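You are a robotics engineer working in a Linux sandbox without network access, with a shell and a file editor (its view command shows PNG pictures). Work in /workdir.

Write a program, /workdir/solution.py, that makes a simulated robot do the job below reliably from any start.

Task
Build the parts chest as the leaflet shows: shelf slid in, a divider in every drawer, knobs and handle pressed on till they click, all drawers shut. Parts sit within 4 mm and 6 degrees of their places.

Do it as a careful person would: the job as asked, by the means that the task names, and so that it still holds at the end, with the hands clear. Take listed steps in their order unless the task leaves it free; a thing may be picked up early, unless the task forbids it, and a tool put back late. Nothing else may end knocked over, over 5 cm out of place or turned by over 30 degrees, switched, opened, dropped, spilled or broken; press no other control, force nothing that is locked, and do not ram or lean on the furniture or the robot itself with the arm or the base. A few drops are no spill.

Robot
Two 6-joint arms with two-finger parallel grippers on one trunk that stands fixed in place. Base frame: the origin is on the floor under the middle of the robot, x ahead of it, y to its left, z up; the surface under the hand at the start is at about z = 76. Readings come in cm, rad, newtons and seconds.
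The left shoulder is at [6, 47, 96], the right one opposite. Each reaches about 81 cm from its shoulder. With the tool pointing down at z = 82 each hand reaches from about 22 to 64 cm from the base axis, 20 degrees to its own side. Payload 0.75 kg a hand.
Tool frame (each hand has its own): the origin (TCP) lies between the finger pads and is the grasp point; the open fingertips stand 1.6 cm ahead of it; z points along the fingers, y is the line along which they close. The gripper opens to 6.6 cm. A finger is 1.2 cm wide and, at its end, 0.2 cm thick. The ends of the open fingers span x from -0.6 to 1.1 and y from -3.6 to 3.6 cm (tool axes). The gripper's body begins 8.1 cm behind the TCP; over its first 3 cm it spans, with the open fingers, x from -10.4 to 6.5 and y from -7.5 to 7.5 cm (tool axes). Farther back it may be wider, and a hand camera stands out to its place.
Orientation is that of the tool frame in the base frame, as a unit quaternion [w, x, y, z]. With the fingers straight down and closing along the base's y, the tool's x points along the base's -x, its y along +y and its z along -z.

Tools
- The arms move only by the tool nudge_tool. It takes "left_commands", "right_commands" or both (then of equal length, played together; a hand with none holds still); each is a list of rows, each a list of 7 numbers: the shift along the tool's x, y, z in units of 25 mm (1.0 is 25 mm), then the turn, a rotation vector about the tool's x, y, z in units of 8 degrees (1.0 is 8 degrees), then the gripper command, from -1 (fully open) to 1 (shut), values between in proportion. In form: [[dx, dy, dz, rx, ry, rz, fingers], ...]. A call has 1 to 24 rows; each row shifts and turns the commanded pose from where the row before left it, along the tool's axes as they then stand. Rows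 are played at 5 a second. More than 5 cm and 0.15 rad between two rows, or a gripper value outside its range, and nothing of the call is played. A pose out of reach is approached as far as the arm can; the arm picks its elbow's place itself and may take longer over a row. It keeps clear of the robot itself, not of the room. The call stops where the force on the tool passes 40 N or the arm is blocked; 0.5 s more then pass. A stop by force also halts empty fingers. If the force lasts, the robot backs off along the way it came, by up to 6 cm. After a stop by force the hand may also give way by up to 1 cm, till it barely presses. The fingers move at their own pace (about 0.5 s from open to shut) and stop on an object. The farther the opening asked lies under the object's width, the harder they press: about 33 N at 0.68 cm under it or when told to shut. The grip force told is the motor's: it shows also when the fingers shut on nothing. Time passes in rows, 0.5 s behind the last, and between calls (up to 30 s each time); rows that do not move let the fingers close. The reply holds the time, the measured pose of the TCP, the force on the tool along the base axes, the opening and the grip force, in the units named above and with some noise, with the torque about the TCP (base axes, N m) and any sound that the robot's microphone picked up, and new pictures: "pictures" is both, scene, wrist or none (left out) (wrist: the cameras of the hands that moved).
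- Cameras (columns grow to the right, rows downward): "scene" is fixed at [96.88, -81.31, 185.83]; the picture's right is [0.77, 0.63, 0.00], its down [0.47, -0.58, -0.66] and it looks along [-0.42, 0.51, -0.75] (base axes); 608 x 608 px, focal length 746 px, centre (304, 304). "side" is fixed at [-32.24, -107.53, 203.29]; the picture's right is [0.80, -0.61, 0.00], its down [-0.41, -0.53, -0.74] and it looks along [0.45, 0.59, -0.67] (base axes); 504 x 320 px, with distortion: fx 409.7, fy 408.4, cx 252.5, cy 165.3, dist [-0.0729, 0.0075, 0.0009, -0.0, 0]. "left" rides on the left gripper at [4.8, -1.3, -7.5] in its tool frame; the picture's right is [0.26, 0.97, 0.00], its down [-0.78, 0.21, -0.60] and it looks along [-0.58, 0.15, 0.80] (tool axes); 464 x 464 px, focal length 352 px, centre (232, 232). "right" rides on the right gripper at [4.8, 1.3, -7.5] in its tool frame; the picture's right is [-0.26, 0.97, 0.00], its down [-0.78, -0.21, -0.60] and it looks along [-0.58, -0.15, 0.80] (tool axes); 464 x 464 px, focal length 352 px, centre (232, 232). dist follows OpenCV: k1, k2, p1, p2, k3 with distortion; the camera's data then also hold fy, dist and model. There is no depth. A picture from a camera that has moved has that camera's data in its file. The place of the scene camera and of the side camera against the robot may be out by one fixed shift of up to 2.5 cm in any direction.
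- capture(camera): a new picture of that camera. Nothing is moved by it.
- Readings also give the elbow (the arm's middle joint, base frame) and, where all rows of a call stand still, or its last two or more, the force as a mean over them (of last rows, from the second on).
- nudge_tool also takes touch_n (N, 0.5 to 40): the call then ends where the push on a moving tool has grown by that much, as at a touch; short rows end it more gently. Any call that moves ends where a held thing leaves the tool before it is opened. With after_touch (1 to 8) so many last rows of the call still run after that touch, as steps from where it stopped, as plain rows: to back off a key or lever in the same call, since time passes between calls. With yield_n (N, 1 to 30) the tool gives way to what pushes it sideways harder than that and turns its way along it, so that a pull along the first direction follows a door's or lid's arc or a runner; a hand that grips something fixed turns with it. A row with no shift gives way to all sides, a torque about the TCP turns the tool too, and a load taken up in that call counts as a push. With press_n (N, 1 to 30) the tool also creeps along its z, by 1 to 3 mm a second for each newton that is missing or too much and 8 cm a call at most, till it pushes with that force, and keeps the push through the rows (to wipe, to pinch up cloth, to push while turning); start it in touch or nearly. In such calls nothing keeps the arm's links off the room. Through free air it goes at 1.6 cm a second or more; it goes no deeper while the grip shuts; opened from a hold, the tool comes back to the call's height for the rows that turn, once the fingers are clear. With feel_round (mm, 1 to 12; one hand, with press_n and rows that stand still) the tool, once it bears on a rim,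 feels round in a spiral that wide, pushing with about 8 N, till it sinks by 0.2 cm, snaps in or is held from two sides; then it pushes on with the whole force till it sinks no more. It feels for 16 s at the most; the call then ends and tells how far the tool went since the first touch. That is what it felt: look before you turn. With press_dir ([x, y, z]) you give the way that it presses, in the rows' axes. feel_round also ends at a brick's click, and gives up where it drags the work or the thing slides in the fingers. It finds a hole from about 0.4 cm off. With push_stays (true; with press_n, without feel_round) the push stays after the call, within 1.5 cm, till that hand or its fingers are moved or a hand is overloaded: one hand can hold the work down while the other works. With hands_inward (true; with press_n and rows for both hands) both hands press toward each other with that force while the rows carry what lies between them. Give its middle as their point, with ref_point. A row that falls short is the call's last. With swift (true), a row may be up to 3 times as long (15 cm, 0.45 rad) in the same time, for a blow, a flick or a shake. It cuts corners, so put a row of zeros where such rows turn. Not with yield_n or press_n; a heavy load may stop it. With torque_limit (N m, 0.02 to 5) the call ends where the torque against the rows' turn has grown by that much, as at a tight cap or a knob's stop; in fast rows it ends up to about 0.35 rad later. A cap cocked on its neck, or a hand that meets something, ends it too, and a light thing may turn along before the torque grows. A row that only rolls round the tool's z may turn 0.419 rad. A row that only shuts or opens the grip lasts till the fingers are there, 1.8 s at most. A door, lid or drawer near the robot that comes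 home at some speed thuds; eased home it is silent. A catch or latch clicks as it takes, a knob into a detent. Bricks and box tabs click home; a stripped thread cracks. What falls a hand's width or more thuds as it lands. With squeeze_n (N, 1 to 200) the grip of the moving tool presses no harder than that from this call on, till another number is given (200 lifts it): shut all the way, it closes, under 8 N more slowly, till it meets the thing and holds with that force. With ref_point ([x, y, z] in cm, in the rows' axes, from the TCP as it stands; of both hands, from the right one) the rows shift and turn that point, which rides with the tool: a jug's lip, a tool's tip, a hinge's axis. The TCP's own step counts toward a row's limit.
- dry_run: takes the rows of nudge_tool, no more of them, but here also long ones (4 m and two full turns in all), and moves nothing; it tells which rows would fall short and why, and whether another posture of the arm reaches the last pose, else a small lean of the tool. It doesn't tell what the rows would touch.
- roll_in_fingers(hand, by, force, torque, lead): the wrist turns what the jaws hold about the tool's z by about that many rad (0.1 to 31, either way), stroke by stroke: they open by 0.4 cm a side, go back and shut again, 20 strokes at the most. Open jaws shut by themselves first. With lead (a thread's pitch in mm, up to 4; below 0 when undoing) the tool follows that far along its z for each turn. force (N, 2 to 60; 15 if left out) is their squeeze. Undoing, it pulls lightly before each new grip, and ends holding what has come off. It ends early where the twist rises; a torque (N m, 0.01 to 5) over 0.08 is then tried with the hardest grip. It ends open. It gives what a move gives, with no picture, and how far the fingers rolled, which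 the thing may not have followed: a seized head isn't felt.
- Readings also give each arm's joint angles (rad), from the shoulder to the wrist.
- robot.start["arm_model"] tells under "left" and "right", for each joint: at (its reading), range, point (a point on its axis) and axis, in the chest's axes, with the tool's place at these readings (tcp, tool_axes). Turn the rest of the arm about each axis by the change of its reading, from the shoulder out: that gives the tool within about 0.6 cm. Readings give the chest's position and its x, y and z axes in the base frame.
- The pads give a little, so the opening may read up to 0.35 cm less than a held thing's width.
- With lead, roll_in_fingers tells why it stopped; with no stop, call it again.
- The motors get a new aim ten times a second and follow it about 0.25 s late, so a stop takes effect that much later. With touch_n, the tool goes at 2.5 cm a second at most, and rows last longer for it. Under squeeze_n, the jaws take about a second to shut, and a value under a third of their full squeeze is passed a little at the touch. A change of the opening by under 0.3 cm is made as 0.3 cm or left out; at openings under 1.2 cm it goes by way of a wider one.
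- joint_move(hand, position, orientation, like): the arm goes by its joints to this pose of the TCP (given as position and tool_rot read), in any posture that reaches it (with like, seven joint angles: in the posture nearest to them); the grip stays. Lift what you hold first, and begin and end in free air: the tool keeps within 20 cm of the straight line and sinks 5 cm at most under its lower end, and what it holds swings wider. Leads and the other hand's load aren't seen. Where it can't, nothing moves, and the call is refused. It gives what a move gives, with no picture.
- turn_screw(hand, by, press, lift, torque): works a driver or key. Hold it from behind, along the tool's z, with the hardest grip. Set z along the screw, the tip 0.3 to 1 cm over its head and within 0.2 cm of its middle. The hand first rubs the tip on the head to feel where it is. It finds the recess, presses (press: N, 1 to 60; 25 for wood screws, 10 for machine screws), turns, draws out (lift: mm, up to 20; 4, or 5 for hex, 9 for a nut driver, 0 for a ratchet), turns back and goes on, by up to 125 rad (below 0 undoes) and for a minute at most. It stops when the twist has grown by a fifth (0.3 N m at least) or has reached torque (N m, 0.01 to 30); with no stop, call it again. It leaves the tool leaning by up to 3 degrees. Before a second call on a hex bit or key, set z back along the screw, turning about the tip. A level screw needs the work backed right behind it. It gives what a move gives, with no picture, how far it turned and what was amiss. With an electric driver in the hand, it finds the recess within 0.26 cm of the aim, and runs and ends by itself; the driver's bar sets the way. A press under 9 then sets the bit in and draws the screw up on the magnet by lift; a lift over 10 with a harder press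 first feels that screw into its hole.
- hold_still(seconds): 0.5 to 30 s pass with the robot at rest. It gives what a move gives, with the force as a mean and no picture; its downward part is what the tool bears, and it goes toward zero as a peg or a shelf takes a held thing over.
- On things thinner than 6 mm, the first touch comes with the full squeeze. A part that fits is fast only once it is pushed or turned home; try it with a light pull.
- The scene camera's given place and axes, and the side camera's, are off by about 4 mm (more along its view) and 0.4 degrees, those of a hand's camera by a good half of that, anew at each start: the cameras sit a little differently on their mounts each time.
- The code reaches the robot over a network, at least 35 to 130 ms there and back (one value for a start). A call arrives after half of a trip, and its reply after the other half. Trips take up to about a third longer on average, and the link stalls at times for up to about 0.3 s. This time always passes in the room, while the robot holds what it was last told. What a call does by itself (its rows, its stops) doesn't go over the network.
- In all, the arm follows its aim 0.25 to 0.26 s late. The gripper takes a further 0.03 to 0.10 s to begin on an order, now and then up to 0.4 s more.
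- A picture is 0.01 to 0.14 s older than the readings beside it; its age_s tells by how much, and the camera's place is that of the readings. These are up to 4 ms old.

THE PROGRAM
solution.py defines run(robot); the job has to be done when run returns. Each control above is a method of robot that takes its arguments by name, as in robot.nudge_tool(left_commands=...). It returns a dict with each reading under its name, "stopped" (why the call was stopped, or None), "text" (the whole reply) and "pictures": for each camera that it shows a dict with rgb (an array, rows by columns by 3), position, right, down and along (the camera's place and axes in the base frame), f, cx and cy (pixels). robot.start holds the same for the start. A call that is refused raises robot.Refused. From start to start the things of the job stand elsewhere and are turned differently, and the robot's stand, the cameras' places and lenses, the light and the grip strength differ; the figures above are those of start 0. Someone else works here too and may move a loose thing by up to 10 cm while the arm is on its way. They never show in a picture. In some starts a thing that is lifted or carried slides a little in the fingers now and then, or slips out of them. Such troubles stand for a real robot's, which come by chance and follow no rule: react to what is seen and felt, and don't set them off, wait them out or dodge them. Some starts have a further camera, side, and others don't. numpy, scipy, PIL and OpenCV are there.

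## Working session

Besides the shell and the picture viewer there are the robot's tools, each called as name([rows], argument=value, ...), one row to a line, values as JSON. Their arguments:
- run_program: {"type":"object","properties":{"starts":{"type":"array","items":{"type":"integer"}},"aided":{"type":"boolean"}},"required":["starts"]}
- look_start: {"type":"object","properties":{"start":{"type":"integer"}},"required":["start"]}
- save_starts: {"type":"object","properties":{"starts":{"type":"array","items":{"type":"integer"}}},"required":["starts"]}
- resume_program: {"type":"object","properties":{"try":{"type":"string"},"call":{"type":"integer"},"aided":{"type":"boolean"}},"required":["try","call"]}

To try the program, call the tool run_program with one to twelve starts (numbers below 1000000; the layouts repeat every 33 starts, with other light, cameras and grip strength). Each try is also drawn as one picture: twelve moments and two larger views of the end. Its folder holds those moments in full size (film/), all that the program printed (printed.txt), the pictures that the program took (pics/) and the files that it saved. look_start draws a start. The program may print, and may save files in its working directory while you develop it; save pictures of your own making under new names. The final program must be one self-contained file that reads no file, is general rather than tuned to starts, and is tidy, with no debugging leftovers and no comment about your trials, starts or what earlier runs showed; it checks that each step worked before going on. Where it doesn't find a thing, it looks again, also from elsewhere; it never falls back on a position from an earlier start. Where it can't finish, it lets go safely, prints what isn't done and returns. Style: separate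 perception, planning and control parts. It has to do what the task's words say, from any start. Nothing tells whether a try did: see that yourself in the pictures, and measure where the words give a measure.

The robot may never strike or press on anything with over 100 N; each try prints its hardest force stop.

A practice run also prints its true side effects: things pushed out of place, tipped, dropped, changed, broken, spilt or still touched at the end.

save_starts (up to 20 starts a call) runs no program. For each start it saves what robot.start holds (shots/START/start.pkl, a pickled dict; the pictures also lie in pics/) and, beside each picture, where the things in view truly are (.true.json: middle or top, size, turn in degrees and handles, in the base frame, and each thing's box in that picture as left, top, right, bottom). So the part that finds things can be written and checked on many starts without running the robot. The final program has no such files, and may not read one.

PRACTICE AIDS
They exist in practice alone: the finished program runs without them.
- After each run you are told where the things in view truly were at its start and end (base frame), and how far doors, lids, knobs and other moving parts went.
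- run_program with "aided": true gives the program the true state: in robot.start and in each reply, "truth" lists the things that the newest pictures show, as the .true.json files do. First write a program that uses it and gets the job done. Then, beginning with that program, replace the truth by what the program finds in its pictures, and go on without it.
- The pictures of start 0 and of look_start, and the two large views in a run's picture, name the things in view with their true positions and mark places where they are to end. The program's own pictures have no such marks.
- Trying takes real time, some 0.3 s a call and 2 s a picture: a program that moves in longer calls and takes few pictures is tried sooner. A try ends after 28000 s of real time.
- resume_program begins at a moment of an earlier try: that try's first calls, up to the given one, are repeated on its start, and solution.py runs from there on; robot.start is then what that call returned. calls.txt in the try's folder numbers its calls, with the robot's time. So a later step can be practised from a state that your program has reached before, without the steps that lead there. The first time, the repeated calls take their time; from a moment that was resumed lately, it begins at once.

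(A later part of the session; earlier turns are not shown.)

View /workdir/v/a.png

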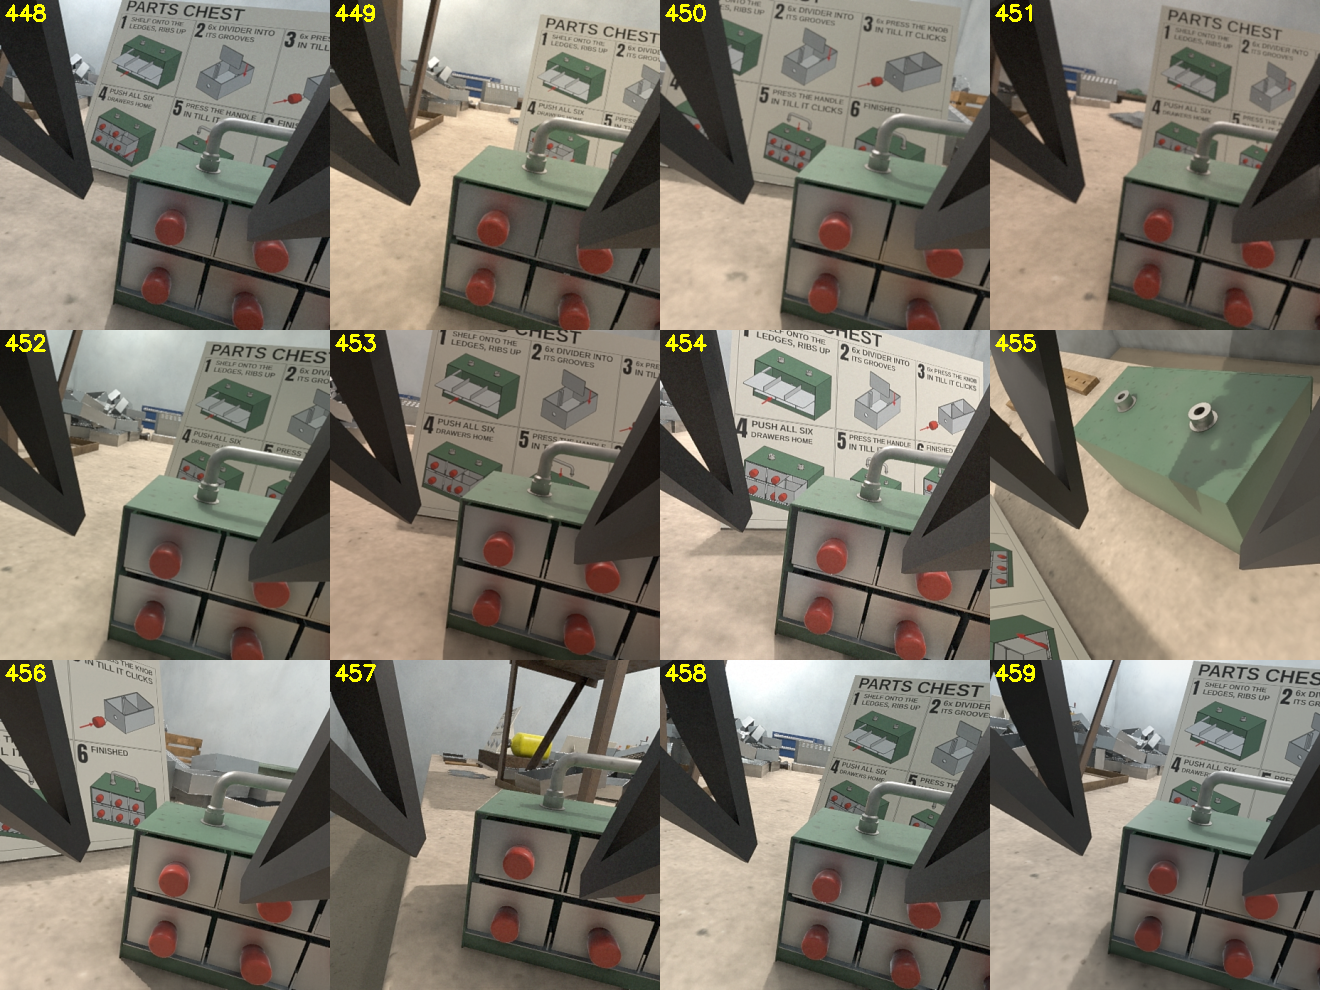

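View /workdir/runs/040_start455/film.png

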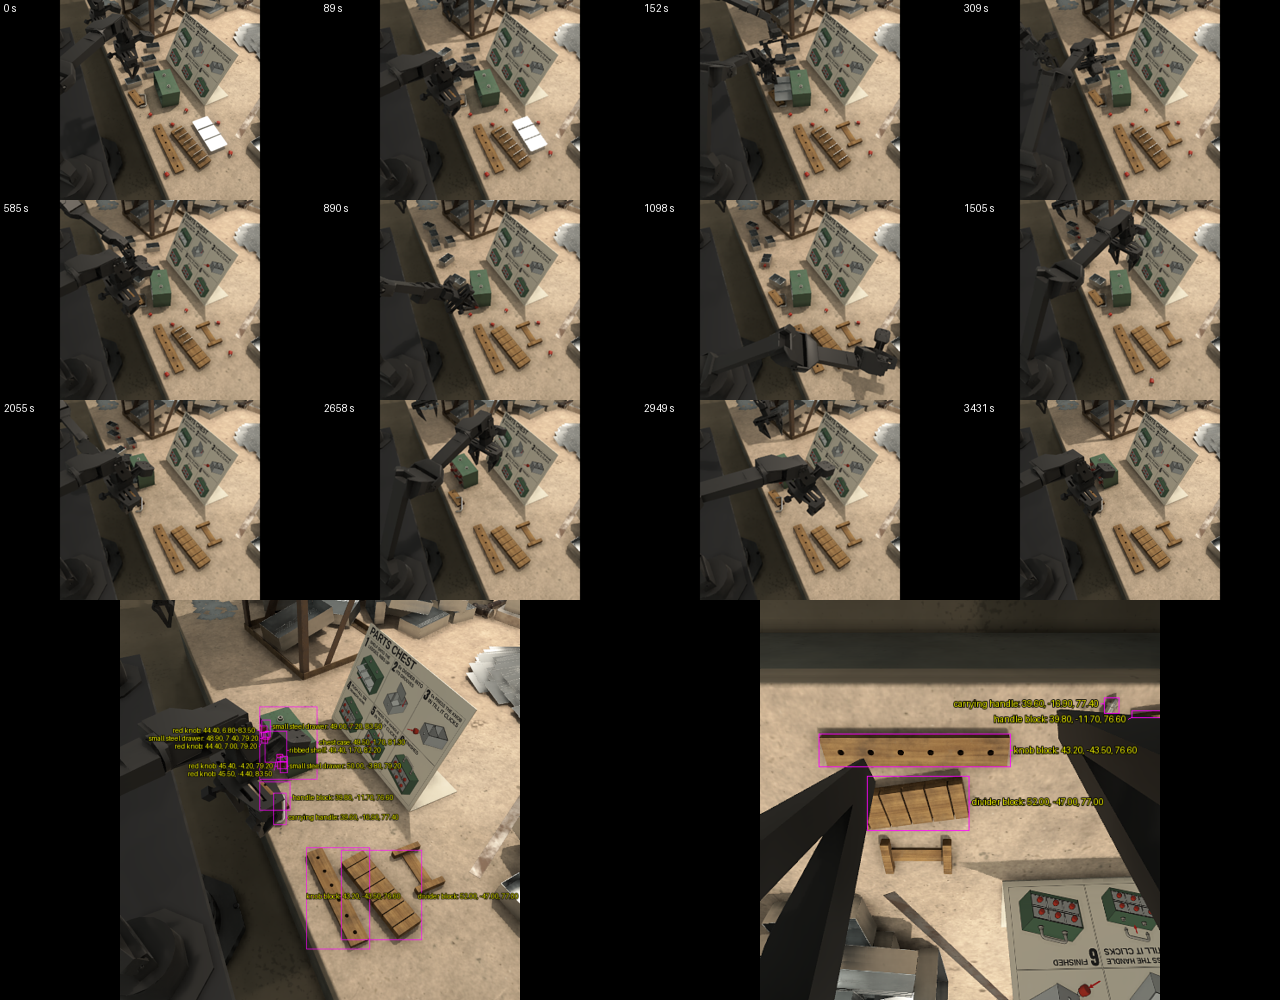

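```bash
cd /workdir/dev; ls src; cat /workdir/runs/040_start455/calls.txt | awk 'NR>1560' | awk '{printf "%s %s %s | ", $1,$2,$4} END{print ""}' | cut -c1-6000; ls /workdir/runs/040_start455/pics | tail -260 | grep png | tr '\n' ' '; cat fv2.py | head -40
```

```text
00_head.py
10_geometry.py
20_kinematics.py
25_shapes.py
30_views.py
40_edges.py
45_finding.py
47_stock.py
48_closeup.py
50_relief.py
52_grips.py
55_routes.py
56_paths.py
57_fittings.py
58_stations.py
60_control.py
70_skills.py
75_docking.py
80_job.py
1561 2516.3 nudge_tool | 1562 2517.4 nudge_tool | 1563 2520.5 nudge_tool | 1564 2524.2 nudge_tool | 1565 2525.4 nudge_tool | 1566 2526.5 nudge_tool | 1567 2527.3 nudge_tool | 1568 2528.0 nudge_tool | 1569 2528.8 nudge_tool | 1570 2531.3 nudge_tool | 1571 2533.1 nudge_tool | 1572 2534.3 nudge_tool | 1573 2538.5 nudge_tool | 1574 2541.7 nudge_tool | 1575 2543.1 nudge_tool | 1576 2543.8 nudge_tool | 1577 2544.6 nudge_tool | 1578 2545.4 nudge_tool | 1579 2546.5 nudge_tool | 1580 2548.1 nudge_tool | 1581 2548.8 nudge_tool | 1582 2549.6 nudge_tool | 1583 2550.3 nudge_tool | 1584 2551.8 nudge_tool | 1585 2553.1 nudge_tool | 1586 2553.9 nudge_tool | 1587 2554.7 nudge_tool | 1588 2555.7 nudge_tool | 1589 2560.7 nudge_tool | 1590 2561.8 nudge_tool | 1591 2563.0 nudge_tool | 1592 2564.2 nudge_tool | 1593 2565.1 nudge_tool | 1594 2566.7 nudge_tool | 1595 2568.6 nudge_tool | 1596 2569.6 nudge_tool | 1597 2570.4 nudge_tool | 1598 2571.1 nudge_tool | 1599 2572.7 nudge_tool | 1600 2573.5 nudge_tool | 1601 2574.2 nudge_tool | 1602 2575.7 nudge_tool | 1603 2576.9 nudge_tool | 1604 2577.6 nudge_tool | 1605 2578.8 nudge_tool | 1606 2582.3 nudge_tool | 1607 2583.3 nudge_tool | 1608 2584.6 nudge_tool | 1609 2585.4 nudge_tool | 1610 2586.6 nudge_tool | 1611 2587.3 nudge_tool | 1612 2588.1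 nudge_tool | 1613 2588.8 nudge_tool | 1614 2590.3 nudge_tool | 1615 2591.1 nudge_tool | 1616 2594.0 nudge_tool | 1617 2594.8 nudge_tool | 1618 2597.8 nudge_tool | 1619 2598.6 nudge_tool | 1620 2600.5 nudge_tool | 1621 2601.4 nudge_tool | 1622 2602.6 nudge_tool | 1623 2603.7 nudge_tool | 1624 2605.0 nudge_tool | 1625 2606.6 nudge_tool | 1626 2607.9 nudge_tool | 1627 2608.7 nudge_tool | 1628 2609.4 nudge_tool | 1629 2611.8 nudge_tool | 1630 2613.6 nudge_tool | 1631 2614.8 nudge_tool | 1632 2616.1 nudge_tool | 1633 2617.1 nudge_tool | 1634 2620.1 nudge_tool | 1635 2625.4 nudge_tool | 1636 2630.2 nudge_tool | 1637 2635.6 nudge_tool | 1638 2636.3 nudge_tool | 1639 2641.7 nudge_tool | 1640 2643.1 nudge_tool | 1641 2648.1 nudge_tool | 1642 2652.4 nudge_tool | 1643 2657.8 nudge_tool | 1644 2658.6 nudge_tool | 1645 2664.0 nudge_tool | 1646 2669.1 nudge_tool | 1647 2674.5 nudge_tool | 1648 2675.2 nudge_tool | 1649 2680.6 nudge_tool | 1650 2682.0 nudge_tool | 1651 2687.0 nudge_tool | 1652 2691.3 nudge_tool | 1653 2696.7 nudge_tool | 1654 2697.7 nudge_tool | 1655 2701.9 nudge_tool | 1656 2707.3 nudge_tool | 1657 2710.9 nudge_tool | 1658 2716.3 nudge_tool | 1659 2717.1 nudge_tool | 1660 2721.3 nudge_tool | 1661 2725.4 nudge_tool | 1662 2730.4 nudge_tool | 1663 2731.4 nudge_tool | 1664 2736.2 nudge_tool | 1665 2741.2 nudge_tool | 1666 2748.0 nudge_tool | 1667 2749.0 nudge_tool | 1668 2749.9 nudge_tool | 1669 2755.3 nudge_tool | 1670 2760.2 nudge_tool | 1671 2765.6 nudge_tool | 1672 2766.4 nudge_tool | 1673 2771.7 nudge_tool | 1674 2773.3 nudge_tool | 1675 2778.3 nudge_tool | 1676 2782.7 nudge_tool | 1677 2788.0 nudge_tool | 1678 2789.0 nudge_tool | 1679 2794.4 nudge_tool | 1680 2799.5 nudge_tool | 1681 2804.9 nudge_tool | 1682 2805.7 nudge_tool | 1683 2811.1 nudge_tool | 1684 2812.6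 nudge_tool | 1685 2817.6 nudge_tool | 1686 2822.0 nudge_tool | 1687 2827.3 nudge_tool | 1688 2828.1 nudge_tool | 1689 2832.5 nudge_tool | 1690 2837.9 nudge_tool | 1691 2841.5 nudge_tool | 1692 2847.1 nudge_tool | 1693 2847.9 nudge_tool | 1694 2852.1 nudge_tool | 1695 2856.2 nudge_tool | 1696 2861.6 nudge_tool | 1697 2867.1 nudge_tool | 1698 2872.2 nudge_tool | 1699 2877.6 nudge_tool | 1700 2878.6 nudge_tool | 1701 2885.8 nudge_tool | 1702 2886.6 nudge_tool | 1703 2887.6 nudge_tool | 1704 2888.5 nudge_tool | 1705 2893.9 nudge_tool | 1706 2898.8 nudge_tool | 1707 2904.2 nudge_tool | 1708 2905.0 nudge_tool | 1709 2910.4 nudge_tool | 1710 2911.8 nudge_tool | 1711 2916.8 nudge_tool | 1712 2921.2 nudge_tool | 1713 2926.5 nudge_tool | 1714 2927.3 nudge_tool | 1715 2932.7 nudge_tool | 1716 2937.8 nudge_tool | 1717 2943.2 nudge_tool | 1718 2944.0 nudge_tool | 1719 2949.3 nudge_tool | 1720 2950.9 nudge_tool | 1721 2955.9 nudge_tool | 1722 2960.2 nudge_tool | 1723 2965.6 nudge_tool | 1724 2966.6 nudge_tool | 1725 2971.2 nudge_tool | 1726 2976.6 nudge_tool | 1727 2980.2 nudge_tool | 1728 2985.7 nudge_tool | 1729 2986.4 nudge_tool | 1730 2990.6 nudge_tool | 1731 2994.7 nudge_tool | 1732 3000.1 nudge_tool | 1733 3005.6 nudge_tool | 1734 3010.8 nudge_tool | 1735 3016.2 nudge_tool | 1736 3023.4 nudge_tool | 1737 3024.4 nudge_tool | 1738 3025.3 nudge_tool | 1739 3030.7 nudge_tool | 1740 3035.7 nudge_tool | 1741 3041.0 nudge_tool | 1742 3041.8 nudge_tool | 1743 3047.2 nudge_tool | 1744 3048.7 nudge_tool | 1745 3053.7 nudge_tool | 1746 3058.1 nudge_tool | 1747 3063.4 nudge_tool | 1748 3064.2 nudge_tool | 1749 3069.6 nudge_tool | 1750 3074.7 nudge_tool | 1751 3080.1 nudge_tool | 1752 3080.9 nudge_tool | 1753 3086.3 nudge_tool | 1754 3087.7 nudge_tool | 1755 3092.9 nudge_tool | 1756 3097.2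 nudge_tool | 1757 3102.6 nudge_tool | 1758 3103.6 nudge_tool | 1759 3108.3 nudge_tool | 1760 3113.8 nudge_tool | 1761 3117.4 nudge_tool | 1762 3122.8 nudge_tool | 1763 3123.6 nudge_tool | 1764 3127.8 nudge_tool | 1765 3131.9 nudge_tool | 1766 3137.3 nudge_tool | 1767 3138.6 nudge_tool | 1768 3143.7 nudge_tool | 1769 3149.2 nudge_tool | 1770 3150.1 nudge_tool | 1771 3153.1 nudge_tool | 1772 3158.5 nudge_tool | 1773 3164.0 nudge_tool | 1774 3164.7 nudge_tool | 1775 3165.7 nudge_tool | 1776 3166.6 nudge_tool | 1777 3172.0 nudge_tool | 1778 3176.8 nudge_tool | 1779 3182.1 nudge_tool | 1780 3182.9 nudge_tool | 1781 3188.2 nudge_tool | 1782 3189.8 nudge_tool | 1783 3194.8 nudge_tool | 1784 3199.2 nudge_tool | 1785 3204.5 nudge_tool | 1786 3205.3 nudge_tool | 1787 3210.7 nudge_tool | 1788 3215.8 nudge_tool | 1789 3221.2 nudge_tool | 1790 3222.0 nudge_tool | 1791 3227.3 nudge_tool | 1792 3228.7 nudge_tool | 1793 3233.7 nudge_tool | 1794 3238.1 nudge_tool | 1795 3243.4 nudge_tool | 1796 3244.2 nudge_tool | 1797 3248.2 nudge_tool | 1798 3253.7 nudge_tool | 1799 3257.2 nudge_tool | 1800 3262.7 nudge_tool | 
489_right.png 491_left.png 491_right.png 498_left.png 498_right.png 506_left.png 506_right.png 510_right.png 512_left.png 517_left.png 524_left.png 529_left.png 533_left.png 534_left.png 539_left.png 548_left.png 552_left.png 556_left.png 558_right.png 561_right.png 565_right.png 571_left.png 571_right.png 572_left.png 572_right.png 577_left.png 577_right.png 585_left.png 585_right.png 589_right.png 592_right.png 596_right.png 602_right.png 610_left.png 612_left.png 617_left.png 622_left.png 625_left.png 625_right.png 633_left.png 633_right.png 640_left.png 640_right.png 649_left.png 649_right.png 651_left.png 651_right.png 658_left.png 658_right.png 663_left.png 663_right.png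 665_left.png 665_right.png 669_left.png 669_right.png 673_left.png 673_right.png 683_left.png 687_left.png 690_right.png 695_right.png 702_right.png 709_left.png 712_left.png 720_left.png 725_left.png 728_left.png 728_right.png 735_left.png 735_right.png 738_left.png 738_right.png 741_left.png 741_right.png 751_left.png 755_left.png 757_right.png 762_right.png 772_right.png 775_right.png 779_right.png 784_right.png 787_right.png 795_right.png 802_left.png 805_left.png 811_left.png 815_left.png 818_left.png 818_right.png 824_left.png 824_right.png 830_left.png 830_right.png 834_left.png 834_right.png 845_left.png 849_left.png 851_right.png 857_right.png 865_right.png 870_right.png 874_right.png 879_right.png 882_right.png 889_right.png 895_left.png 900_left.png 905_left.png 908_left.png 911_left.png 911_right.png 919_left.png 919_right.png 927_left.png 927_right.png 935_left.png 935_right.png 945_left.png 949_left.png 951_right.png 954_right.png 963_right.png 968_right.png 972_right.png 978_right.png 980_right.png 987_right.png 994_left.png 996_left.png from lib import *
# fv2.py run cols size tag@calls ... : whole pictures
D,arms,V=load_run('/workdir/runs/'+sys.argv[1]); ims=[];lab=[];seen=set()
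for a in sys.argv[4:]:
    t,c=a.split('@'); C=list(eval('np.r_['+c+']'))
    for tag,k,pl in D['fits']:
        v=V[tag][k]
        if tag in t.split(',') and v.call in C and v.at not in seen:
            seen.add(v.at); pl=[(SHAPES[n],f) for n,f in pl]
            ims.append(cv2.resize(flip(draw(v,pl,1,.7)),(int(sys.argv[3]),)*2,interpolation=cv2.INTER_AREA)); lab.append(f'{tag}{v.call}{v.arm.side[0]}')
cv2.imwrite('/workdir/v/a.png',mont(ims,int(sys.argv[2]),lab))
```

```bash
cd /workdir/dev; grep -n "^def \|^class \|^    def " /workdir/solution.py | grep -i "handle\|search\|job\|run\|survey" ; grep -ln -i "handle" src/*
```

```text
1126:    def handle(self, most):
1140:    def handles_on(self, case, bars):
1341:def search_things(world, finder, shape):
2245:def handle_costs(arm, relief, cases, grip):
2369:    def handle_grips(self):
2372:    def case_for_handle(self, relief, frames):
2438:    def handle_ways(self, relief, case):
2642:    def run(self, rows, **options):
2764:    def survey(self):
3407:    def fit_handle(self):
3469:def run(robot):
src/00_head.py
src/25_shapes.py
src/40_edges.py
src/45_finding.py
src/47_stock.py
src/48_closeup.py
src/50_relief.py
src/52_grips.py
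src/55_routes.py
src/57_fittings.py
src/58_stations.py
src/75_docking.py
src/80_job.py
```

```bash
cd /workdir/dev; cat src/80_job.py; sed -n 1040,1175p /workdir/solution.py
```

```text
# ---------------------------------------------------------------------------
# Control: the steps of the leaflet
# ---------------------------------------------------------------------------

HOME = 0.25
KNOB_FORCES, HANDLE_FORCES = (7, 13, 16.5, 19), (6, 13, 20, 26, 31, 36)
PATIENCE, MOST_STEPS = 7, 120


class Builder(Worker):
    """Fits the parts together."""

    def __init__(self, rig):
        super().__init__(rig)
        self.stations = Stations(self.world, self.left.arm, self.right.arm)
        self.checked, self.trouble = False, None

    def loose(self, shape, without=None):
        """The things of a shape that are not fitted anywhere and have no part of some other shape."""
        things = [thing for thing in self.world.all(shape) if not thing.parts(without)]
        if not things:
            raise Failure(f"no {shape.name} is found")
        return things

    @property
    def case(self):
        return self.loose(CASE)[0]

    def choose(self, things, worth):
        """The thing to do a step with. It counts as having failed until the step is done."""
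        thing = self.stations.readiest(things, worth)
        thing.setbacks += 1
        return thing

    def gauge(self, part, target, view):
        """Measures how far a part is from being home; returns its target's frame as seen, or None."""
        frame = self.measure(target, view)
        short = fit_seated(part, target, frame, WAYS_IN[part.shape], view)
        if short is None:
            return None
        part.home = short < HOME and part.shape is not HANDLE
        part.frame = shifted(part.seat, -WAYS_IN[part.shape] * max(short, 0.0))
        return frame

    def push_home(self, part, target):
        """Pushes a part with the shut fingertips until it is seen, or for the handle heard, to be home."""
        ways, unseen = [(arm, push) for arm in self.free_arms for push in PUSHES[part.shape]], 0
        self.open_up(target, lambda relief, frames: push_costs(ways, part, relief, frames).min(1))
        for aside in (0, 0, 2.3, -2.3, 0):
            costs = push_costs(ways, part, self.relief(target), target.frame[None])[0]
            if costs.min() == np.inf:
                raise NoWay(f"no way to push the {part.shape.name} home")
            arm, push = ways[costs.argmin()]
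            hand = self.rig.hands[arm.side]
            log("PUSH HOME", part.shape.name, hand.side, push.yaw, push.pitch, push.lean, costs.min())
            lookout = target.frame @ push_poses(part, push)[0]
            frame = self.gauge(part, target, self.travel_and_look(hand, lookout, FULL_OPENING))
            if part.home:
                return
            if frame is None:
                arm.setbacks[push] += 1
                unseen += 1
                if unseen == 3:
                    self.world.unfit(part, target)
                    break
                continue
            frame = frame @ pose(Y * aside * (part.shape is HANDLE))
            lookout, start, end = (frame @ tool for tool in push_poses(part, push))
            hand.open_to(0)
            hand.steer(start, 0.12, 4)
            if part.shape is HANDLE:
                hand.bear([shifted(start, -0.6 * Z)], 0.5)
                part.home = self.press([hand], -Z, apply(hand.tool, FINGERTIP), HANDLE_FORCES)
            else:
                hand.bear([end], 0.5)
                log("pushed", dd(end, hand.tool))
            part.frame = part.seat
            hand.follow([straight(hand.tool, start, 2.0), straight(start, lookout, 2.0)])
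            if part.home:
                return
        raise Failure(f"the {part.shape.name} does not go home")

    def slide_in(self, hand, seat, entry, slant=0.0):
        """Sets the part in a hand into the case's front, as deep as the fingers can follow."""
        part, case = hand.held, self.case
        docking = Docking(self, hand, case, slanted(part.shape, seat, slant), X, X * part.shape.high[0])
        mouth = mouth_depth(part.shape, seat)
        self.travel(hand, docking.goal(entry[0][2] * Z - X * (mouth + 1.6)))
        if part.shape is SHELF:
            side = self.other(hand).arm.sign
            sights = [(CASE_FRONT - back, side * 8.2, seat[2, 3] + z) for back in (0.1, 1.5) for z in (0.7, 2, 3.5)]
            docking.post_watcher([-X * mouth, -X * 2], sights, [(1, -0.5 * side, -0.5)])
        docking.enter(mouth, entry, 0.5)
        docking.seat, short = seat, shortfall(seat @ inverse(hand.hold), hand.grip.opening)
        stops = [entry[-1][2] * (Z + share * Z) / 2 - X * (short + share * (mouth - entry[-1][0] - short))
                 for share in np.linspace(0.9, 0, 10)]
        stops = list(itertools.takewhile(docking.reaches, stops))
        docking.move(*stops[:1], *stops[1:][-1:])
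        docking.sight(0.25)
        log("SLID", docking.offset(), -short)
        if -docking.offset()[0] > mouth - part.shape.high[0] - 0.5:
            raise Failure(f"the {part.shape.name} sticks in the case")
        docking.leave(-docking.offset()[0], *np.array([(-0.2, 0, 1.0), (-3.0, 0, 3.0)]) @ case.frame[:3, :3].T)

    def set_upright(self, drawer):
        """One that lies upside down is first stood on its back."""
        for least in (-0.7, UPRIGHT):
            self.shift(drawer, lambda relief, frames: np.where(frames[:, 2, 2] < least, np.inf, 0.0))

    def fit_shelf(self):
        """Afterward the bench is looked over again, for what the shelf and the case have hidden."""
        shelf, case = self.loose(SHELF)[0], self.case
        case.setbacks += 1
        self.shift(case, self.stations.case_for_shelf)
        hand = self.fetch(shelf, self.stations.shelf_ways(self.relief(case, shelf), case))
        if hand.grip.yaw:
            hand.hold = turned(hand.hold)
        self.slide_in(hand, SHELF_SEAT, SHELF_ENTRY)
        self.regroup()

    def divider_ways(self, hand):
        """The divider that the hand holds or can best take, and the ways to take it."""
        if hand.held:
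            return hand.held, [(hand.arm, hand.grip, 0.0)]
        divider = self.choose(self.loose(DIVIDER), lambda relief, frames: np.full(1, np.inf))
        costs = grip_costs(hand.arm, self.relief(divider), divider.frame[None], DIVIDER_GRIPS)[0]
        if costs.min() == np.inf:
            self.make_room_at(divider, functools.partial(readiness, [(hand.arm, grip, 0.0) for grip in DIVIDER_GRIPS]))
        return divider, finite_ways(hand.arm, DIVIDER_GRIPS, costs)

    def store_drawers(self):
        """Clears the middle of the bench of the drawers that wait for their knobs."""
        for drawer in self.world.all(DRAWER):
            if drawer.fitted and not drawer.parts(KNOB) and drawer.frame[1, 3] < STORE_Y - 2:
                self.shift(drawer, self.stations.stored(self.stations.holding_ways))

    def fit_divider(self):
        hand = self.right
        self.store_drawers()
        divider, ways = self.divider_ways(hand)
        if not ways:
            return

        def worth(relief, frames):
            return self.stations.dividing_costs(ways, relief, frames).min(1)

        drawer = self.choose(self.loose(DRAWER, DIVIDER), worth)
        self.shift(drawer, worth)
        relief = self.relief(drawer, divider)
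        if not hand.held:
            self.take(hand, divider, ways[self.stations.dividing_costs(ways, relief, drawer.frame[None]).argmin()][1])
        seat = twins(DIVIDER_SEAT)[divider_costs(hand.arm, relief, drawer.frame[None], hand.grip).argmin()]
        mouth = DRAWER_TOP - GROOVE[2]
        docking = Docking(self, hand, drawer, seat, -Z, 0 * Z)
        self.travel(hand, docking.goal(Z * (mouth + 1.5)))
        sights = [(GROOVE[0] + x, y, DRAWER_TOP + 0.2) for x in (-0.5, 0.5) for y in (-2.4, 0, 2.4)]
        docking.post_watcher([Z * mouth, 0 * Z], sights, [(1, 0, -0.7), (-1, 0, -0.7)])
        evidence = [facing_evidence(drawer, docking.anchor if view.arm is hand.arm else drawer.frame, [view],
                                    self.blockers(view, drawer)) for view in docking.sight(0.3)]
        log("FACING", np.round(evidence, 1))
        if sum(evidence) < 0:
            drawer.frame, docking.anchor, docking.seat = map(turned, (drawer.frame, docking.anchor, seat))
        docking.enter(mouth, [0.35 * Z, -1.3 * Z], 0.25)
        docking.move(-Z * 0.05, step=0.5)
        log("DOWN", docking.offset())
        if docking.offset()[2] > 1.1:
            raise Failure("the divider sticks in the drawer")
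        docking.leave(HOME, hovering(hand.tool)[:3, 3] - hand.tool[:3, 3])
        self.gauge(divider, drawer, self.rig.views(hand.open_to(FULL_OPENING, pictures="wrist"))[0])

    def fit_knob(self):
        stations = self.stations
        for_holding = functools.partial(readiness, stations.holding_ways)
        for_pressing = functools.partial(readiness, stations.knob_ways)
        drawer = self.choose(self.loose(DRAWER, KNOB), for_holding)
        self.shift(drawer, for_holding)
        knob = self.choose(self.loose(KNOB), for_pressing)
        self.shift(knob, for_pressing)
        self.shift(drawer, for_holding)
        presser = self.fetch(knob, stations.knob_ways)
        holder, grip = self.best_way(drawer, stations.holding_ways)
        frame, seat = plan_meeting(holder.arm, presser.arm, self.relief(drawer), grip.pose, presser.grip.pose)
        log("MEET", desc(frame), dd(KNOB_SEAT, seat))
        waiting = frame @ seat @ presser.grip.pose
        self.travel(presser, shifted(waiting, Y * (-18 - waiting[1, 3]) + Z))
        self.take(holder, drawer, grip)
        self.check_hold(holder, self.travel_and_look(holder, frame @ inverse(holder.hold)))
        holder.steer(holder.arm.within_reach(frame @ inverse(holder.hold)), 0.8, 1, turn=5 * DEG)
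        docking = Docking(self, presser, drawer, seat, X, X * PIN_LENGTH)
        self.travel(presser, docking.goal(-X * 4))
        docking.sight(0.25)
        docking.steer(-X * (PIN_LENGTH + 1.5))
        for _ in docking.attempts(PIN_LENGTH, [-0.35 * X, 0.6 * X], 0.3):
            if docking.press(KNOB_FORCES, 5 * DEG):
                break
            fingers = apply(inverse(presser.hold), finger_points(round(presser.opening, 1)))
            if fingers[np.abs(fingers[:, 2]) < 2.5, 0].max() > 0:
                raise Failure("the knob has slid too far back between the fingers")
        docking.seat = KNOB_SEAT
        docking.leave(0, Z - 5 * drawer.frame[:3, 0])
        self.park(presser)
        self.put_down(holder, stations.stored(stations.sliding_ways))

    def fit_drawer(self):
        case = self.case
        if not case.parts(DRAWER):
            self.shift(case, self.stations.case_for_drawers)
        for part in case.fitted:
            if not part.home:
                return self.push_home(part, case)
        bay = next(bay for bay in BAYS if all(part.seat is not bay for part in case.fitted))
        ways = self.stations.bay_ways(self.relief(case), case, bay)
        if not ways:
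            return self.open_up(case, lambda relief, frames: slide_costs(
                self.left.arm, relief, frames, DRAWER, [bay], SLIDING_GRIPS).min(1))
        drawer = self.choose(self.loose(DRAWER), functools.partial(readiness, ways))
        self.slide_in(self.fetch(drawer, ways), bay, *bay_entry(bay))

    def fit_handle(self):
        handle, case = self.loose(HANDLE)[0], self.case
        self.open_up(case, self.stations.case_for_handle)
        relief = self.relief(handle)
        hand = self.fetch(handle, self.stations.handle_ways(relief, case))
        seat = twins(HANDLE_SEAT)[handle_costs(hand.arm, relief, case.frame[None], hand.grip).argmin()]
        docking = Docking(self, hand, case, seat, -Z, *[(0, y, -HANDLE_PIN) for y in (-SOCKET_Y, SOCKET_Y)])
        self.travel(hand, docking.goal(Z * 3))
        sights = [(x, y, SOCKET_TOP + 0.4) for x in (-0.6, 0.6) for y in (-SOCKET_Y, SOCKET_Y)]
        gripped = np.sign((seat @ inverse(hand.hold))[1, 3])
        docking.post_watcher([Z, 0 * Z], sights, [(x, gripped, -0.65) for x in (-0.5, 0.5)])
        docking.sight(0.3)
        docking.enter(HANDLE_PIN, [0.35 * Z, -0.5 * Z], 0.35)
        clicked = docking.press(HANDLE_FORCES[:2])
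        back = -hand.tool[:3, 2]
        docking.leave(0 if clicked else HOME, 2 * back * (1, 1, 0), Z + 4.5 * back)

    def check_drawers(self):
        """Has every drawer looked at once more."""
        for drawer in self.case.parts(DRAWER):
            drawer.home = False
        self.checked = True

    def undone(self):
        """The steps that are left, each with its name, in the leaflet's order."""
        holders = self.world.things + self.world.lost
        holders += [part for thing in holders for part in thing.parts(DRAWER)]
        steps = [("setting a drawer upright", functools.partial(self.set_upright, thing))
                 for thing in self.world.things if thing.askew and thing not in self.held]
        for shape, step in ((SHELF, self.fit_shelf), (DIVIDER, self.fit_divider), (KNOB, self.fit_knob),
                            (DRAWER, self.fit_drawer), (HANDLE, self.fit_handle)):
            fitted = [(part, target) for target in holders for part in target.parts(shape)]
            steps += [(f"pushing a {shape.name} home", functools.partial(self.push_home, part, target))
                      for part, target in fitted if not part.home and not part.shaken]
            steps += [(f"fitting a {shape.name}", step)] * (STOCK[shape] - len(fitted))
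        return steps + [("checking that the drawers are shut", self.check_drawers)] * (not self.checked)

    def build(self):
        """Does the steps one by one. After a failure it looks the bench over and goes on from what it finds."""
        failures, recovery = 0, self.survey
        for _ in range(MOST_STEPS):
            if not self.undone() or failures >= PATIENCE:
                return
            try:
                if recovery:
                    recovery()
                _, step = self.undone()[0]
                log("=====", _)
                step()
                failures, recovery = 0, None
                self.forget_setbacks()
            except MISHAPS as mishap:
                log("FAILURE", mishap, where(), "" if isinstance(mishap, Failure) else "NUMERIC")
                failures, self.trouble = failures + 1, mishap
                recovery = self.regroup if self.world.edge else self.survey

    def forget_setbacks(self):
        self.world.shunned.clear()
        for hand in self.hands:
            hand.arm.setbacks.clear()
        for thing in self.world.things:
            thing.setbacks = 0


def run(robot):
    builder = Builder(Rig(robot))
    builder.build()
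    builder.let_go()
    left = collections.Counter(name for name, _ in builder.undone())
    if left:
        print("Not done:", ", ".join(f"{name} ({count})" for name, count in left.items()))
        print("Last trouble:", builder.trouble)
    else:
        print("The chest is built.")
    @property
    def known(self):
        return self.world.placed()

    def find(self, shape, most):
        searches = {LEAFLET: self.leaflet, CASE: self.case, DRAWER: self.drawers, SHELF: self.shelf, REST: self.rest,
                    HANDLE: self.handle, KNOB: self.knobs, DIVIDER: self.dividers}
        return searches[shape](most) if shape in searches else self.plank(shape)

    def share(self, stuff, height, without=(), margin=0.8, prior=0.0):
        """A stuff's share in the chart, blank under the leaflet and under known things of some shapes."""
        share = self.chart.share(stuff, height, prior)[0]
        for shape, frame in self.known:
            if shape is LEAFLET:
                share[self.chart.covered(apply(frame, [(x, y, 0) for x in (1, 40) for y in (-24, 24)]))] = 0
            elif shape in without:
                share[self.chart.covered(footprint(shape, frame, margin))] = 0
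        return share

    def blockers(self, frame):
        return [entry for entry in self.known if entry[0] in (CASE, DRAWER) and distance(entry[1], frame) > 1.5]

    def fit(self, shape, frame, ways, count=4, rounds=(1.0, 0.25)):
        views = nearest_views(self.views, frame @ pose(shape.middle), count)
        return fit_edges(shape, frame, views, ways, self.blockers(frame), rounds)

    def faced(self, thing, frame, habit):
        """The frame, turned round if its front shows at the other end; habit favours the way the thing faced.

        The worse the frame fits the pictures, the less they count against the habit.
        """
        views = self.views if thing.shape is CASE else nearest_views(self.views, frame, 4)
        support = edge_support(thing.shape, frame, views, self.blockers(frame))[0]
        evidence = facing_evidence(thing, frame, views, self.blockers(frame)) * (0.05 + ramp(support, 0.58, 0.74))
        return frame if evidence + habit * frame[:3, 0] @ thing.frame[:3, 0] > 0 else turned(frame)

    def unlikeness(self, thing, frame):
        """How much speaks against a lost thing being the one at a frame. Drawers differ by the parts that they have."""
        evidence = [marks_evidence(thing, way, nearest_views(self.views, frame, 4), self.blockers(frame))
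                    for way in (frame, turned(frame)) if thing.shape is DRAWER]
        return distance(thing.frame, frame) - max(evidence, default=0.0)

    def leaflet(self, most):
        share = (1 - self.share("bench", 0.3, prior=0.3) ** 0.5) * (self.chart.places[..., 0] > self.world.edge + 8)
        yaws = np.arange(-30, 31, 3) * DEG
        found = self.chart.matches(share, [(0, 7, -20.5, 20.5)], [(-4, 7, -25, 25)], yaws, 30, most)
        return [fit_edges(LEAFLET, flat @ pose(axes=rot_y(LEAFLET_LEAN)), self.views, level_ways(0.7, 1.5 * DEG))[0]
                for flat, _ in found]

    def case(self, most):
        found = self.chart.slabs(self.share("green", CASE_TOP, prior=0.6) ** 3, CASE, most)
        return best_fits([self.fit(CASE, flat, level_ways(0.5, 3 * DEG), 8) for flat, _ in found], 0.45)

    def drawers(self, most):
        """Only if too few show upright are other attitudes tried."""
        def patches(outline):
            share = self.share("steel", outline.high[2], (CASE, DRAWER, SHELF, RACK), 0.3) ** 1.5
            return [flat for flat, _ in self.chart.slabs(share * self.workspace, outline, most + 4, rim=0.9)]

        level, flats = level_ways(0.3, 4 * DEG), patches(DRAWER)
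        fits = [self.fit(DRAWER, flat, level) for flat in flats]
        if len(best_fits(fits, 0.85, most)) < most:
            ways = level + tilting_ways(0.15, 4 * DEG)
            others = [self.fit(DRAWER, flat @ slant, ways, rounds=(1.0, 0.5, 0.2))
                      for flat, fit in zip(flats, fits) if 0.35 < fit[1] < 0.85 for slant in SLANTS]
            others += [self.fit(DRAWER, flat @ frame, level, rounds=(1.5, 0.6, 0.2))
                       for frame, outline in TUMBLES for flat in patches(outline)[:most + 1]]
            fits += [(frame, support - 0.05, count) for frame, support, count in others]
        return [self.way_up(frame) for frame in best_fits(fits, 0.66, most, DRAWER.middle, 3.3)]

    def way_up(self, drawer):
        """The frame of a level drawer, turned over if nothing but a plain bottom shows within its outline."""
        views = nearest_views(self.views, drawer @ pose(DRAWER.middle), 4)
        plain = np.median([stray_edges(DRAWER, drawer, view) for view in views]) < 0.05
        return drawer @ UPSIDE_DOWN if plain and drawer[2, 2] > UPRIGHT else drawer

    def shelf(self, most):
        """The shelf may lie on the bench, on its rest or aslant with one edge on each."""
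        ways = level_ways(0.4, 3 * DEG) + tilting_ways(0.3, 4 * DEG)
        starts = [pose(Z * 0.2), pose(Z * 1.6)]
        starts += [pose(Z * height, rotation(sign * tilt * DEG * axis))
                   for sign in (1, -1) for height, tilt, axis in ((0.9, 11, Y), (1.5, 20, Y), (1.0, 7, X))]
        found = self.chart.slabs(self.share("steel", 1.2, (CASE, DRAWER, RACK)), SHELF, most)
        return best_fits([self.fit(SHELF, flat @ start, ways, rounds=(1.0, 0.5, 0.2))
                          for start in starts for flat, _ in found], 0.55)

    def handle(self, most):
        """The handle lies on its side or stands on its pins."""
        fits, bar, legs = [], [(-0.2, 0.2, -3.2, 3.2)], [(0.5, 2.6, 3.8, 4.2), (0.5, 2.6, -4.2, -3.8)]
        for stance, bars in ((HANDLE_LYING, bar + legs), (HANDLE_STANDING, bar)):
            share = np.sqrt(self.share("steel", apply(stance, Z * BAR_Z)[2], (CASE, DRAWER, SHELF, RACK), 0.5))
            wide = cv2.morphologyEx(share, cv2.MORPH_OPEN, np.ones((int(2.2 / self.chart.cell),) * 2))
            share[self.chart.places[..., 0] < self.world.edge] = 0
            found = self.chart.matches(np.maximum(share - wide, 0), bars, [(-1.5, bars[-1][1] + 1.5, -5.4, 5.4)],
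                                       np.arange(0, 360, 7.5) * DEG, 3, 3, 0.3)
            fits += [self.fit(HANDLE, flat @ stance, level_ways(0.25, 4 * DEG), 6) for flat, _ in found]
        if any(thing.shape is HANDLE for thing in self.world.lost):
            fits += [fit for case in self.world.all(CASE) for fit in self.handles_on(case.frame, bar + legs)]
        return best_fits([fit for fit in fits if apply(fit[0], Z * BAR_Z)[0] > self.world.edge + 1], 0.68, most)

    def handles_on(self, case, bars):
        """Fits of a handle that stands in the case's sockets or has toppled from them, maybe with a pin on one."""
        share = (1 - self.share("green", CASE_TOP + 0.6, prior=1.0)) * self.chart.covered(footprint(CASE, case, 0.5))
        found = self.chart.matches(share, bars, [(-1.5, 4.1, -5.4, 5.4)], np.arange(0, 360, 7.5) * DEG, 2, 4, 0.15)
        starts = [flat @ pose(Z * (CASE_TOP + 0.15)) @ HANDLE_LYING for flat, _ in found]
        ways = level_ways(0.25, 4 * DEG) + tilting_ways(0.1, 4 * DEG)
        return [self.fit(HANDLE, start, ways, 6, (1.0, 0.5, 0.2)) for start in starts + [case @ pose(Z * SOCKET_TOP)]]

    def knobs(self, most):
        """A knob lies on the bench or on one of the strips."""
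        raised = np.any([np.zeros(self.chart.size[::-1], bool)] + [
            self.chart.covered(footprint(*entry)) for entry in self.known if entry[0] in (LONG_STRIP, SHORT_STRIP)], 0)
        heights = KNOB_RADIUS + raised * LONG_STRIP.high[2]
        share = sum(self.share("red", height, (KNOB,), 0.2) * (heights == height) for height in np.unique(heights))
        found = self.chart.matches(share, [(-0.5, 0.5, -0.5, 0.5)], [(-2.2, 2.2, -2.2, 2.2)], [0.0], 1.6, most, 0.4)
        return [aim_knob(nearest_views(self.views, flat, 4), flat[:3, 3] + Z * heights[self.chart.cell_at(flat)])[0]
                for flat, _ in found]

    def dividers(self, most):
        """The dividers stand in the slots of the rack."""
        taken = [frame for shape, frame in self.known if shape is DIVIDER]
        slots = [rack @ slot for shape, rack in self.known if shape is RACK for slot in SLOTS]
        return best_fits([self.fit(DIVIDER, slot, level_ways(0.1, 1 * DEG)) for slot in slots
                          if all(distance(slot, frame) > 1.6 for frame in taken)], 0.5, most)

    def woodwork(self):
        share = np.sqrt(self.share("wood", 1.3, (LONG_STRIP, RACK, SHORT_STRIP), 1.2, prior=0.1))
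        return share * (self.chart.places[..., 1] < 30)

    def plank(self, shape):
        share = self.woodwork()
        if shape is RACK:
            share = cv2.morphologyEx(share, cv2.MORPH_CLOSE, np.ones((4, 4)))
        found = self.chart.slabs(share, shape, 1, step=4)
        return [self.fit(shape, flat, level_ways(0.3, 2 * DEG))[0] for flat, _ in found]
```

```bash
cd /workdir/dev; ls /workdir/runs/040_start455/pics | grep png | sort -n | awk -F_ '$1>1330' | tr '\n' ' '
```

```text
1331_left.png 1333_left.png 1336_left.png 1341_left.png 1347_left.png 1355_left.png 1362_left.png 1364_left.png 1370_right.png 1375_right.png 1377_left.png 1380_left.png 1385_left.png 1390_left.png 1395_left.png 1399_left.png 1401_left.png 1406_left.png 1413_left.png 1415_left.png 1418_left.png 1428_left.png 1434_left.png 1442_left.png 1446_left.png 1448_left.png 1453_left.png 1461_left.png 1463_left.png 1465_left.png 1471_left.png 1478_left.png 1482_left.png 1486_left.png 1488_left.png 1492_left.png 1497_left.png 1499_left.png 1507_left.png 1515_left.png 1520_left.png 1523_left.png 1523_right.png 1525_left.png 1525_right.png 1527_left.png 1527_right.png 1528_left.png 1528_right.png 1529_left.png 1529_right.png 1531_left.png 1531_right.png 1533_left.png 1533_right.png 1535_left.png 1535_right.png 1537_left.png 1537_right.png 1538_left.png 1538_right.png 1539_left.png 1539_right.png 1541_left.png 1541_right.png 1543_right.png 1545_left.png 1547_right.png 1550_left.png 1554_left.png 1557_left.png 1564_left.png 1568_left.png 1575_left.png 1584_left.png 1586_left.png 1591_right.png 1597_right.png 1599_left.png 1604_left.png 1611_left.png 1616_left.png 1623_left.png 1627_left.png 1629_left.png 1635_right.png 1644_right.png 1646_left.png 1650_left.png 1659_left.png 1662_left.png 1666_left.png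 1667_left.png 1670_left.png 1676_left.png 1681_left.png 1685_left.png 1689_left.png 1691_left.png 1696_left.png 1703_left.png 1708_left.png 1708_right.png 1710_left.png 1710_right.png 1712_left.png 1712_right.png 1713_left.png 1713_right.png 1714_left.png 1714_right.png 1717_left.png 1717_right.png 1719_left.png 1719_right.png 1721_left.png 1721_right.png 1723_left.png 1723_right.png 1724_left.png 1724_right.png 1725_left.png 1725_right.png 1727_left.png 1727_right.png 1730_right.png 1733_left.png 1735_right.png 1738_left.png 1743_left.png 1743_right.png 1745_left.png 1745_right.png 1747_left.png 1747_right.png 1748_left.png 1748_right.png 1749_left.png 1749_right.png 1751_left.png 1751_right.png 1753_left.png 1753_right.png 1756_left.png 1756_right.png 1758_left.png 1758_right.png 1759_left.png 1759_right.png 1760_left.png 1760_right.png 1762_left.png 1762_right.png 1765_right.png 1768_left.png 1770_right.png 1774_left.png 1780_left.png 1780_right.png 1782_left.png 1782_right.png 1784_left.png 1784_right.png 1785_left.png 1785_right.png 1786_left.png 1786_right.png 1788_left.png 1788_right.png 1790_left.png 1790_right.png 1792_left.png 1792_right.png 1795_left.png 1795_right.png 1796_left.png 1796_right.png 1797_left.png 1797_right.png 1799_left.png 1799_right.png 1802_right.png 1805_left.png 1807_right.png 1810_left.png 1815_left.png 1815_right.png 1817_left.png 1817_right.png 1819_left.png 1819_right.png 1820_left.png 1820_right.png 1821_left.png 1821_right.png 1823_left.png 1823_right.png 1825_left.png 1825_right.png 1827_left.png 1827_right.png 1829_left.png 1829_right.png 1830_left.png 1830_right.png 1831_left.png 1831_right.png 1833_left.png 1833_right.png 1837_right.png 1840_left.png 1842_right.png 1846_left.png 1854_left.png 1854_right.png 1856_left.png 1856_right.png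 1858_left.png 1858_right.png 1859_left.png 1859_right.png 1860_left.png 1860_right.png 1862_left.png 1862_right.png 1864_left.png 1864_right.png 1866_left.png 1866_right.png 1868_left.png 1868_right.png 1869_left.png 1869_right.png 1870_left.png 1870_right.png 1872_left.png 1872_right.png 1875_right.png 1878_left.png 1880_right.png 1884_left.png 1889_left.png 1889_right.png 1891_left.png 1891_right.png 1893_left.png 1893_right.png 1894_left.png 1894_right.png 1895_left.png 1895_right.png 1897_left.png 1897_right.png 1899_left.png 1899_right.png 1901_left.png 1901_right.png 1903_left.png 1903_right.png 1904_left.png 1904_right.png 1905_left.png 1905_right.png 1907_left.png 1907_right.png 1910_right.png 1912_left.png 1914_right.png 1917_left.png 
```

```bash
cd /workdir/dev; cat > m1.py <<'EOF'
import sys,cv2,numpy as np,os
# m1.py run cols size names...
d='/workdir/runs/'+sys.argv[1]+'/pics/'; cols=int(sys.argv[2]); S=int(sys.argv[3]); ims=[]
for n in sys.argv[4:]:
    f=n.replace('l','_left').replace('r','_right') if n[-1] in 'lr' else n
    f=n[:-1]+('_left' if n[-1]=='l' else '_right')
    im=cv2.resize(cv2.imread(d+f+'.png')[::-1,::-1].copy(),(S,S),interpolation=cv2.INTER_AREA)
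    cv2.putText(im,n,(3,18),0,.6,(0,255,255),2); ims.append(im)
while len(ims)%cols: ims.append(np.zeros_like(ims[0]))
cv2.imwrite('/workdir/v/a.png',np.vstack([np.hstack(ims[i:i+cols]) for i in range(0,len(ims),cols)]))
EOF
ls /workdir/runs/040_start455/pics | grep png | sort -n | head -40 | tr '\n' ' '; python3 m1.py 040_start455 4 340 1523r 1525r 1527r 1528r 1529r 1531r 1708r 1710r 1712r 1713r 1714r 1717r 1719r 1721r 1724r 1730r
```

```text
000_left.png 000_right.png 000_scene.png 000_side.png 003_left.png 003_right.png 006_left.png 006_right.png 009_left.png 009_right.png 010_left.png 010_right.png 012_left.png 012_right.png 015_left.png 015_right.png 018_left.png 018_right.png 022_left.png 022_right.png 025_left.png 025_right.png 026_left.png 026_right.png 028_left.png 028_right.png 031_left.png 031_right.png 035_right.png 039_right.png 046_right.png 049_right.png 054_right.png 058_right.png 061_right.png 068_right.png 076_left.png 076_right.png 083_left.png 083_right.png 
```

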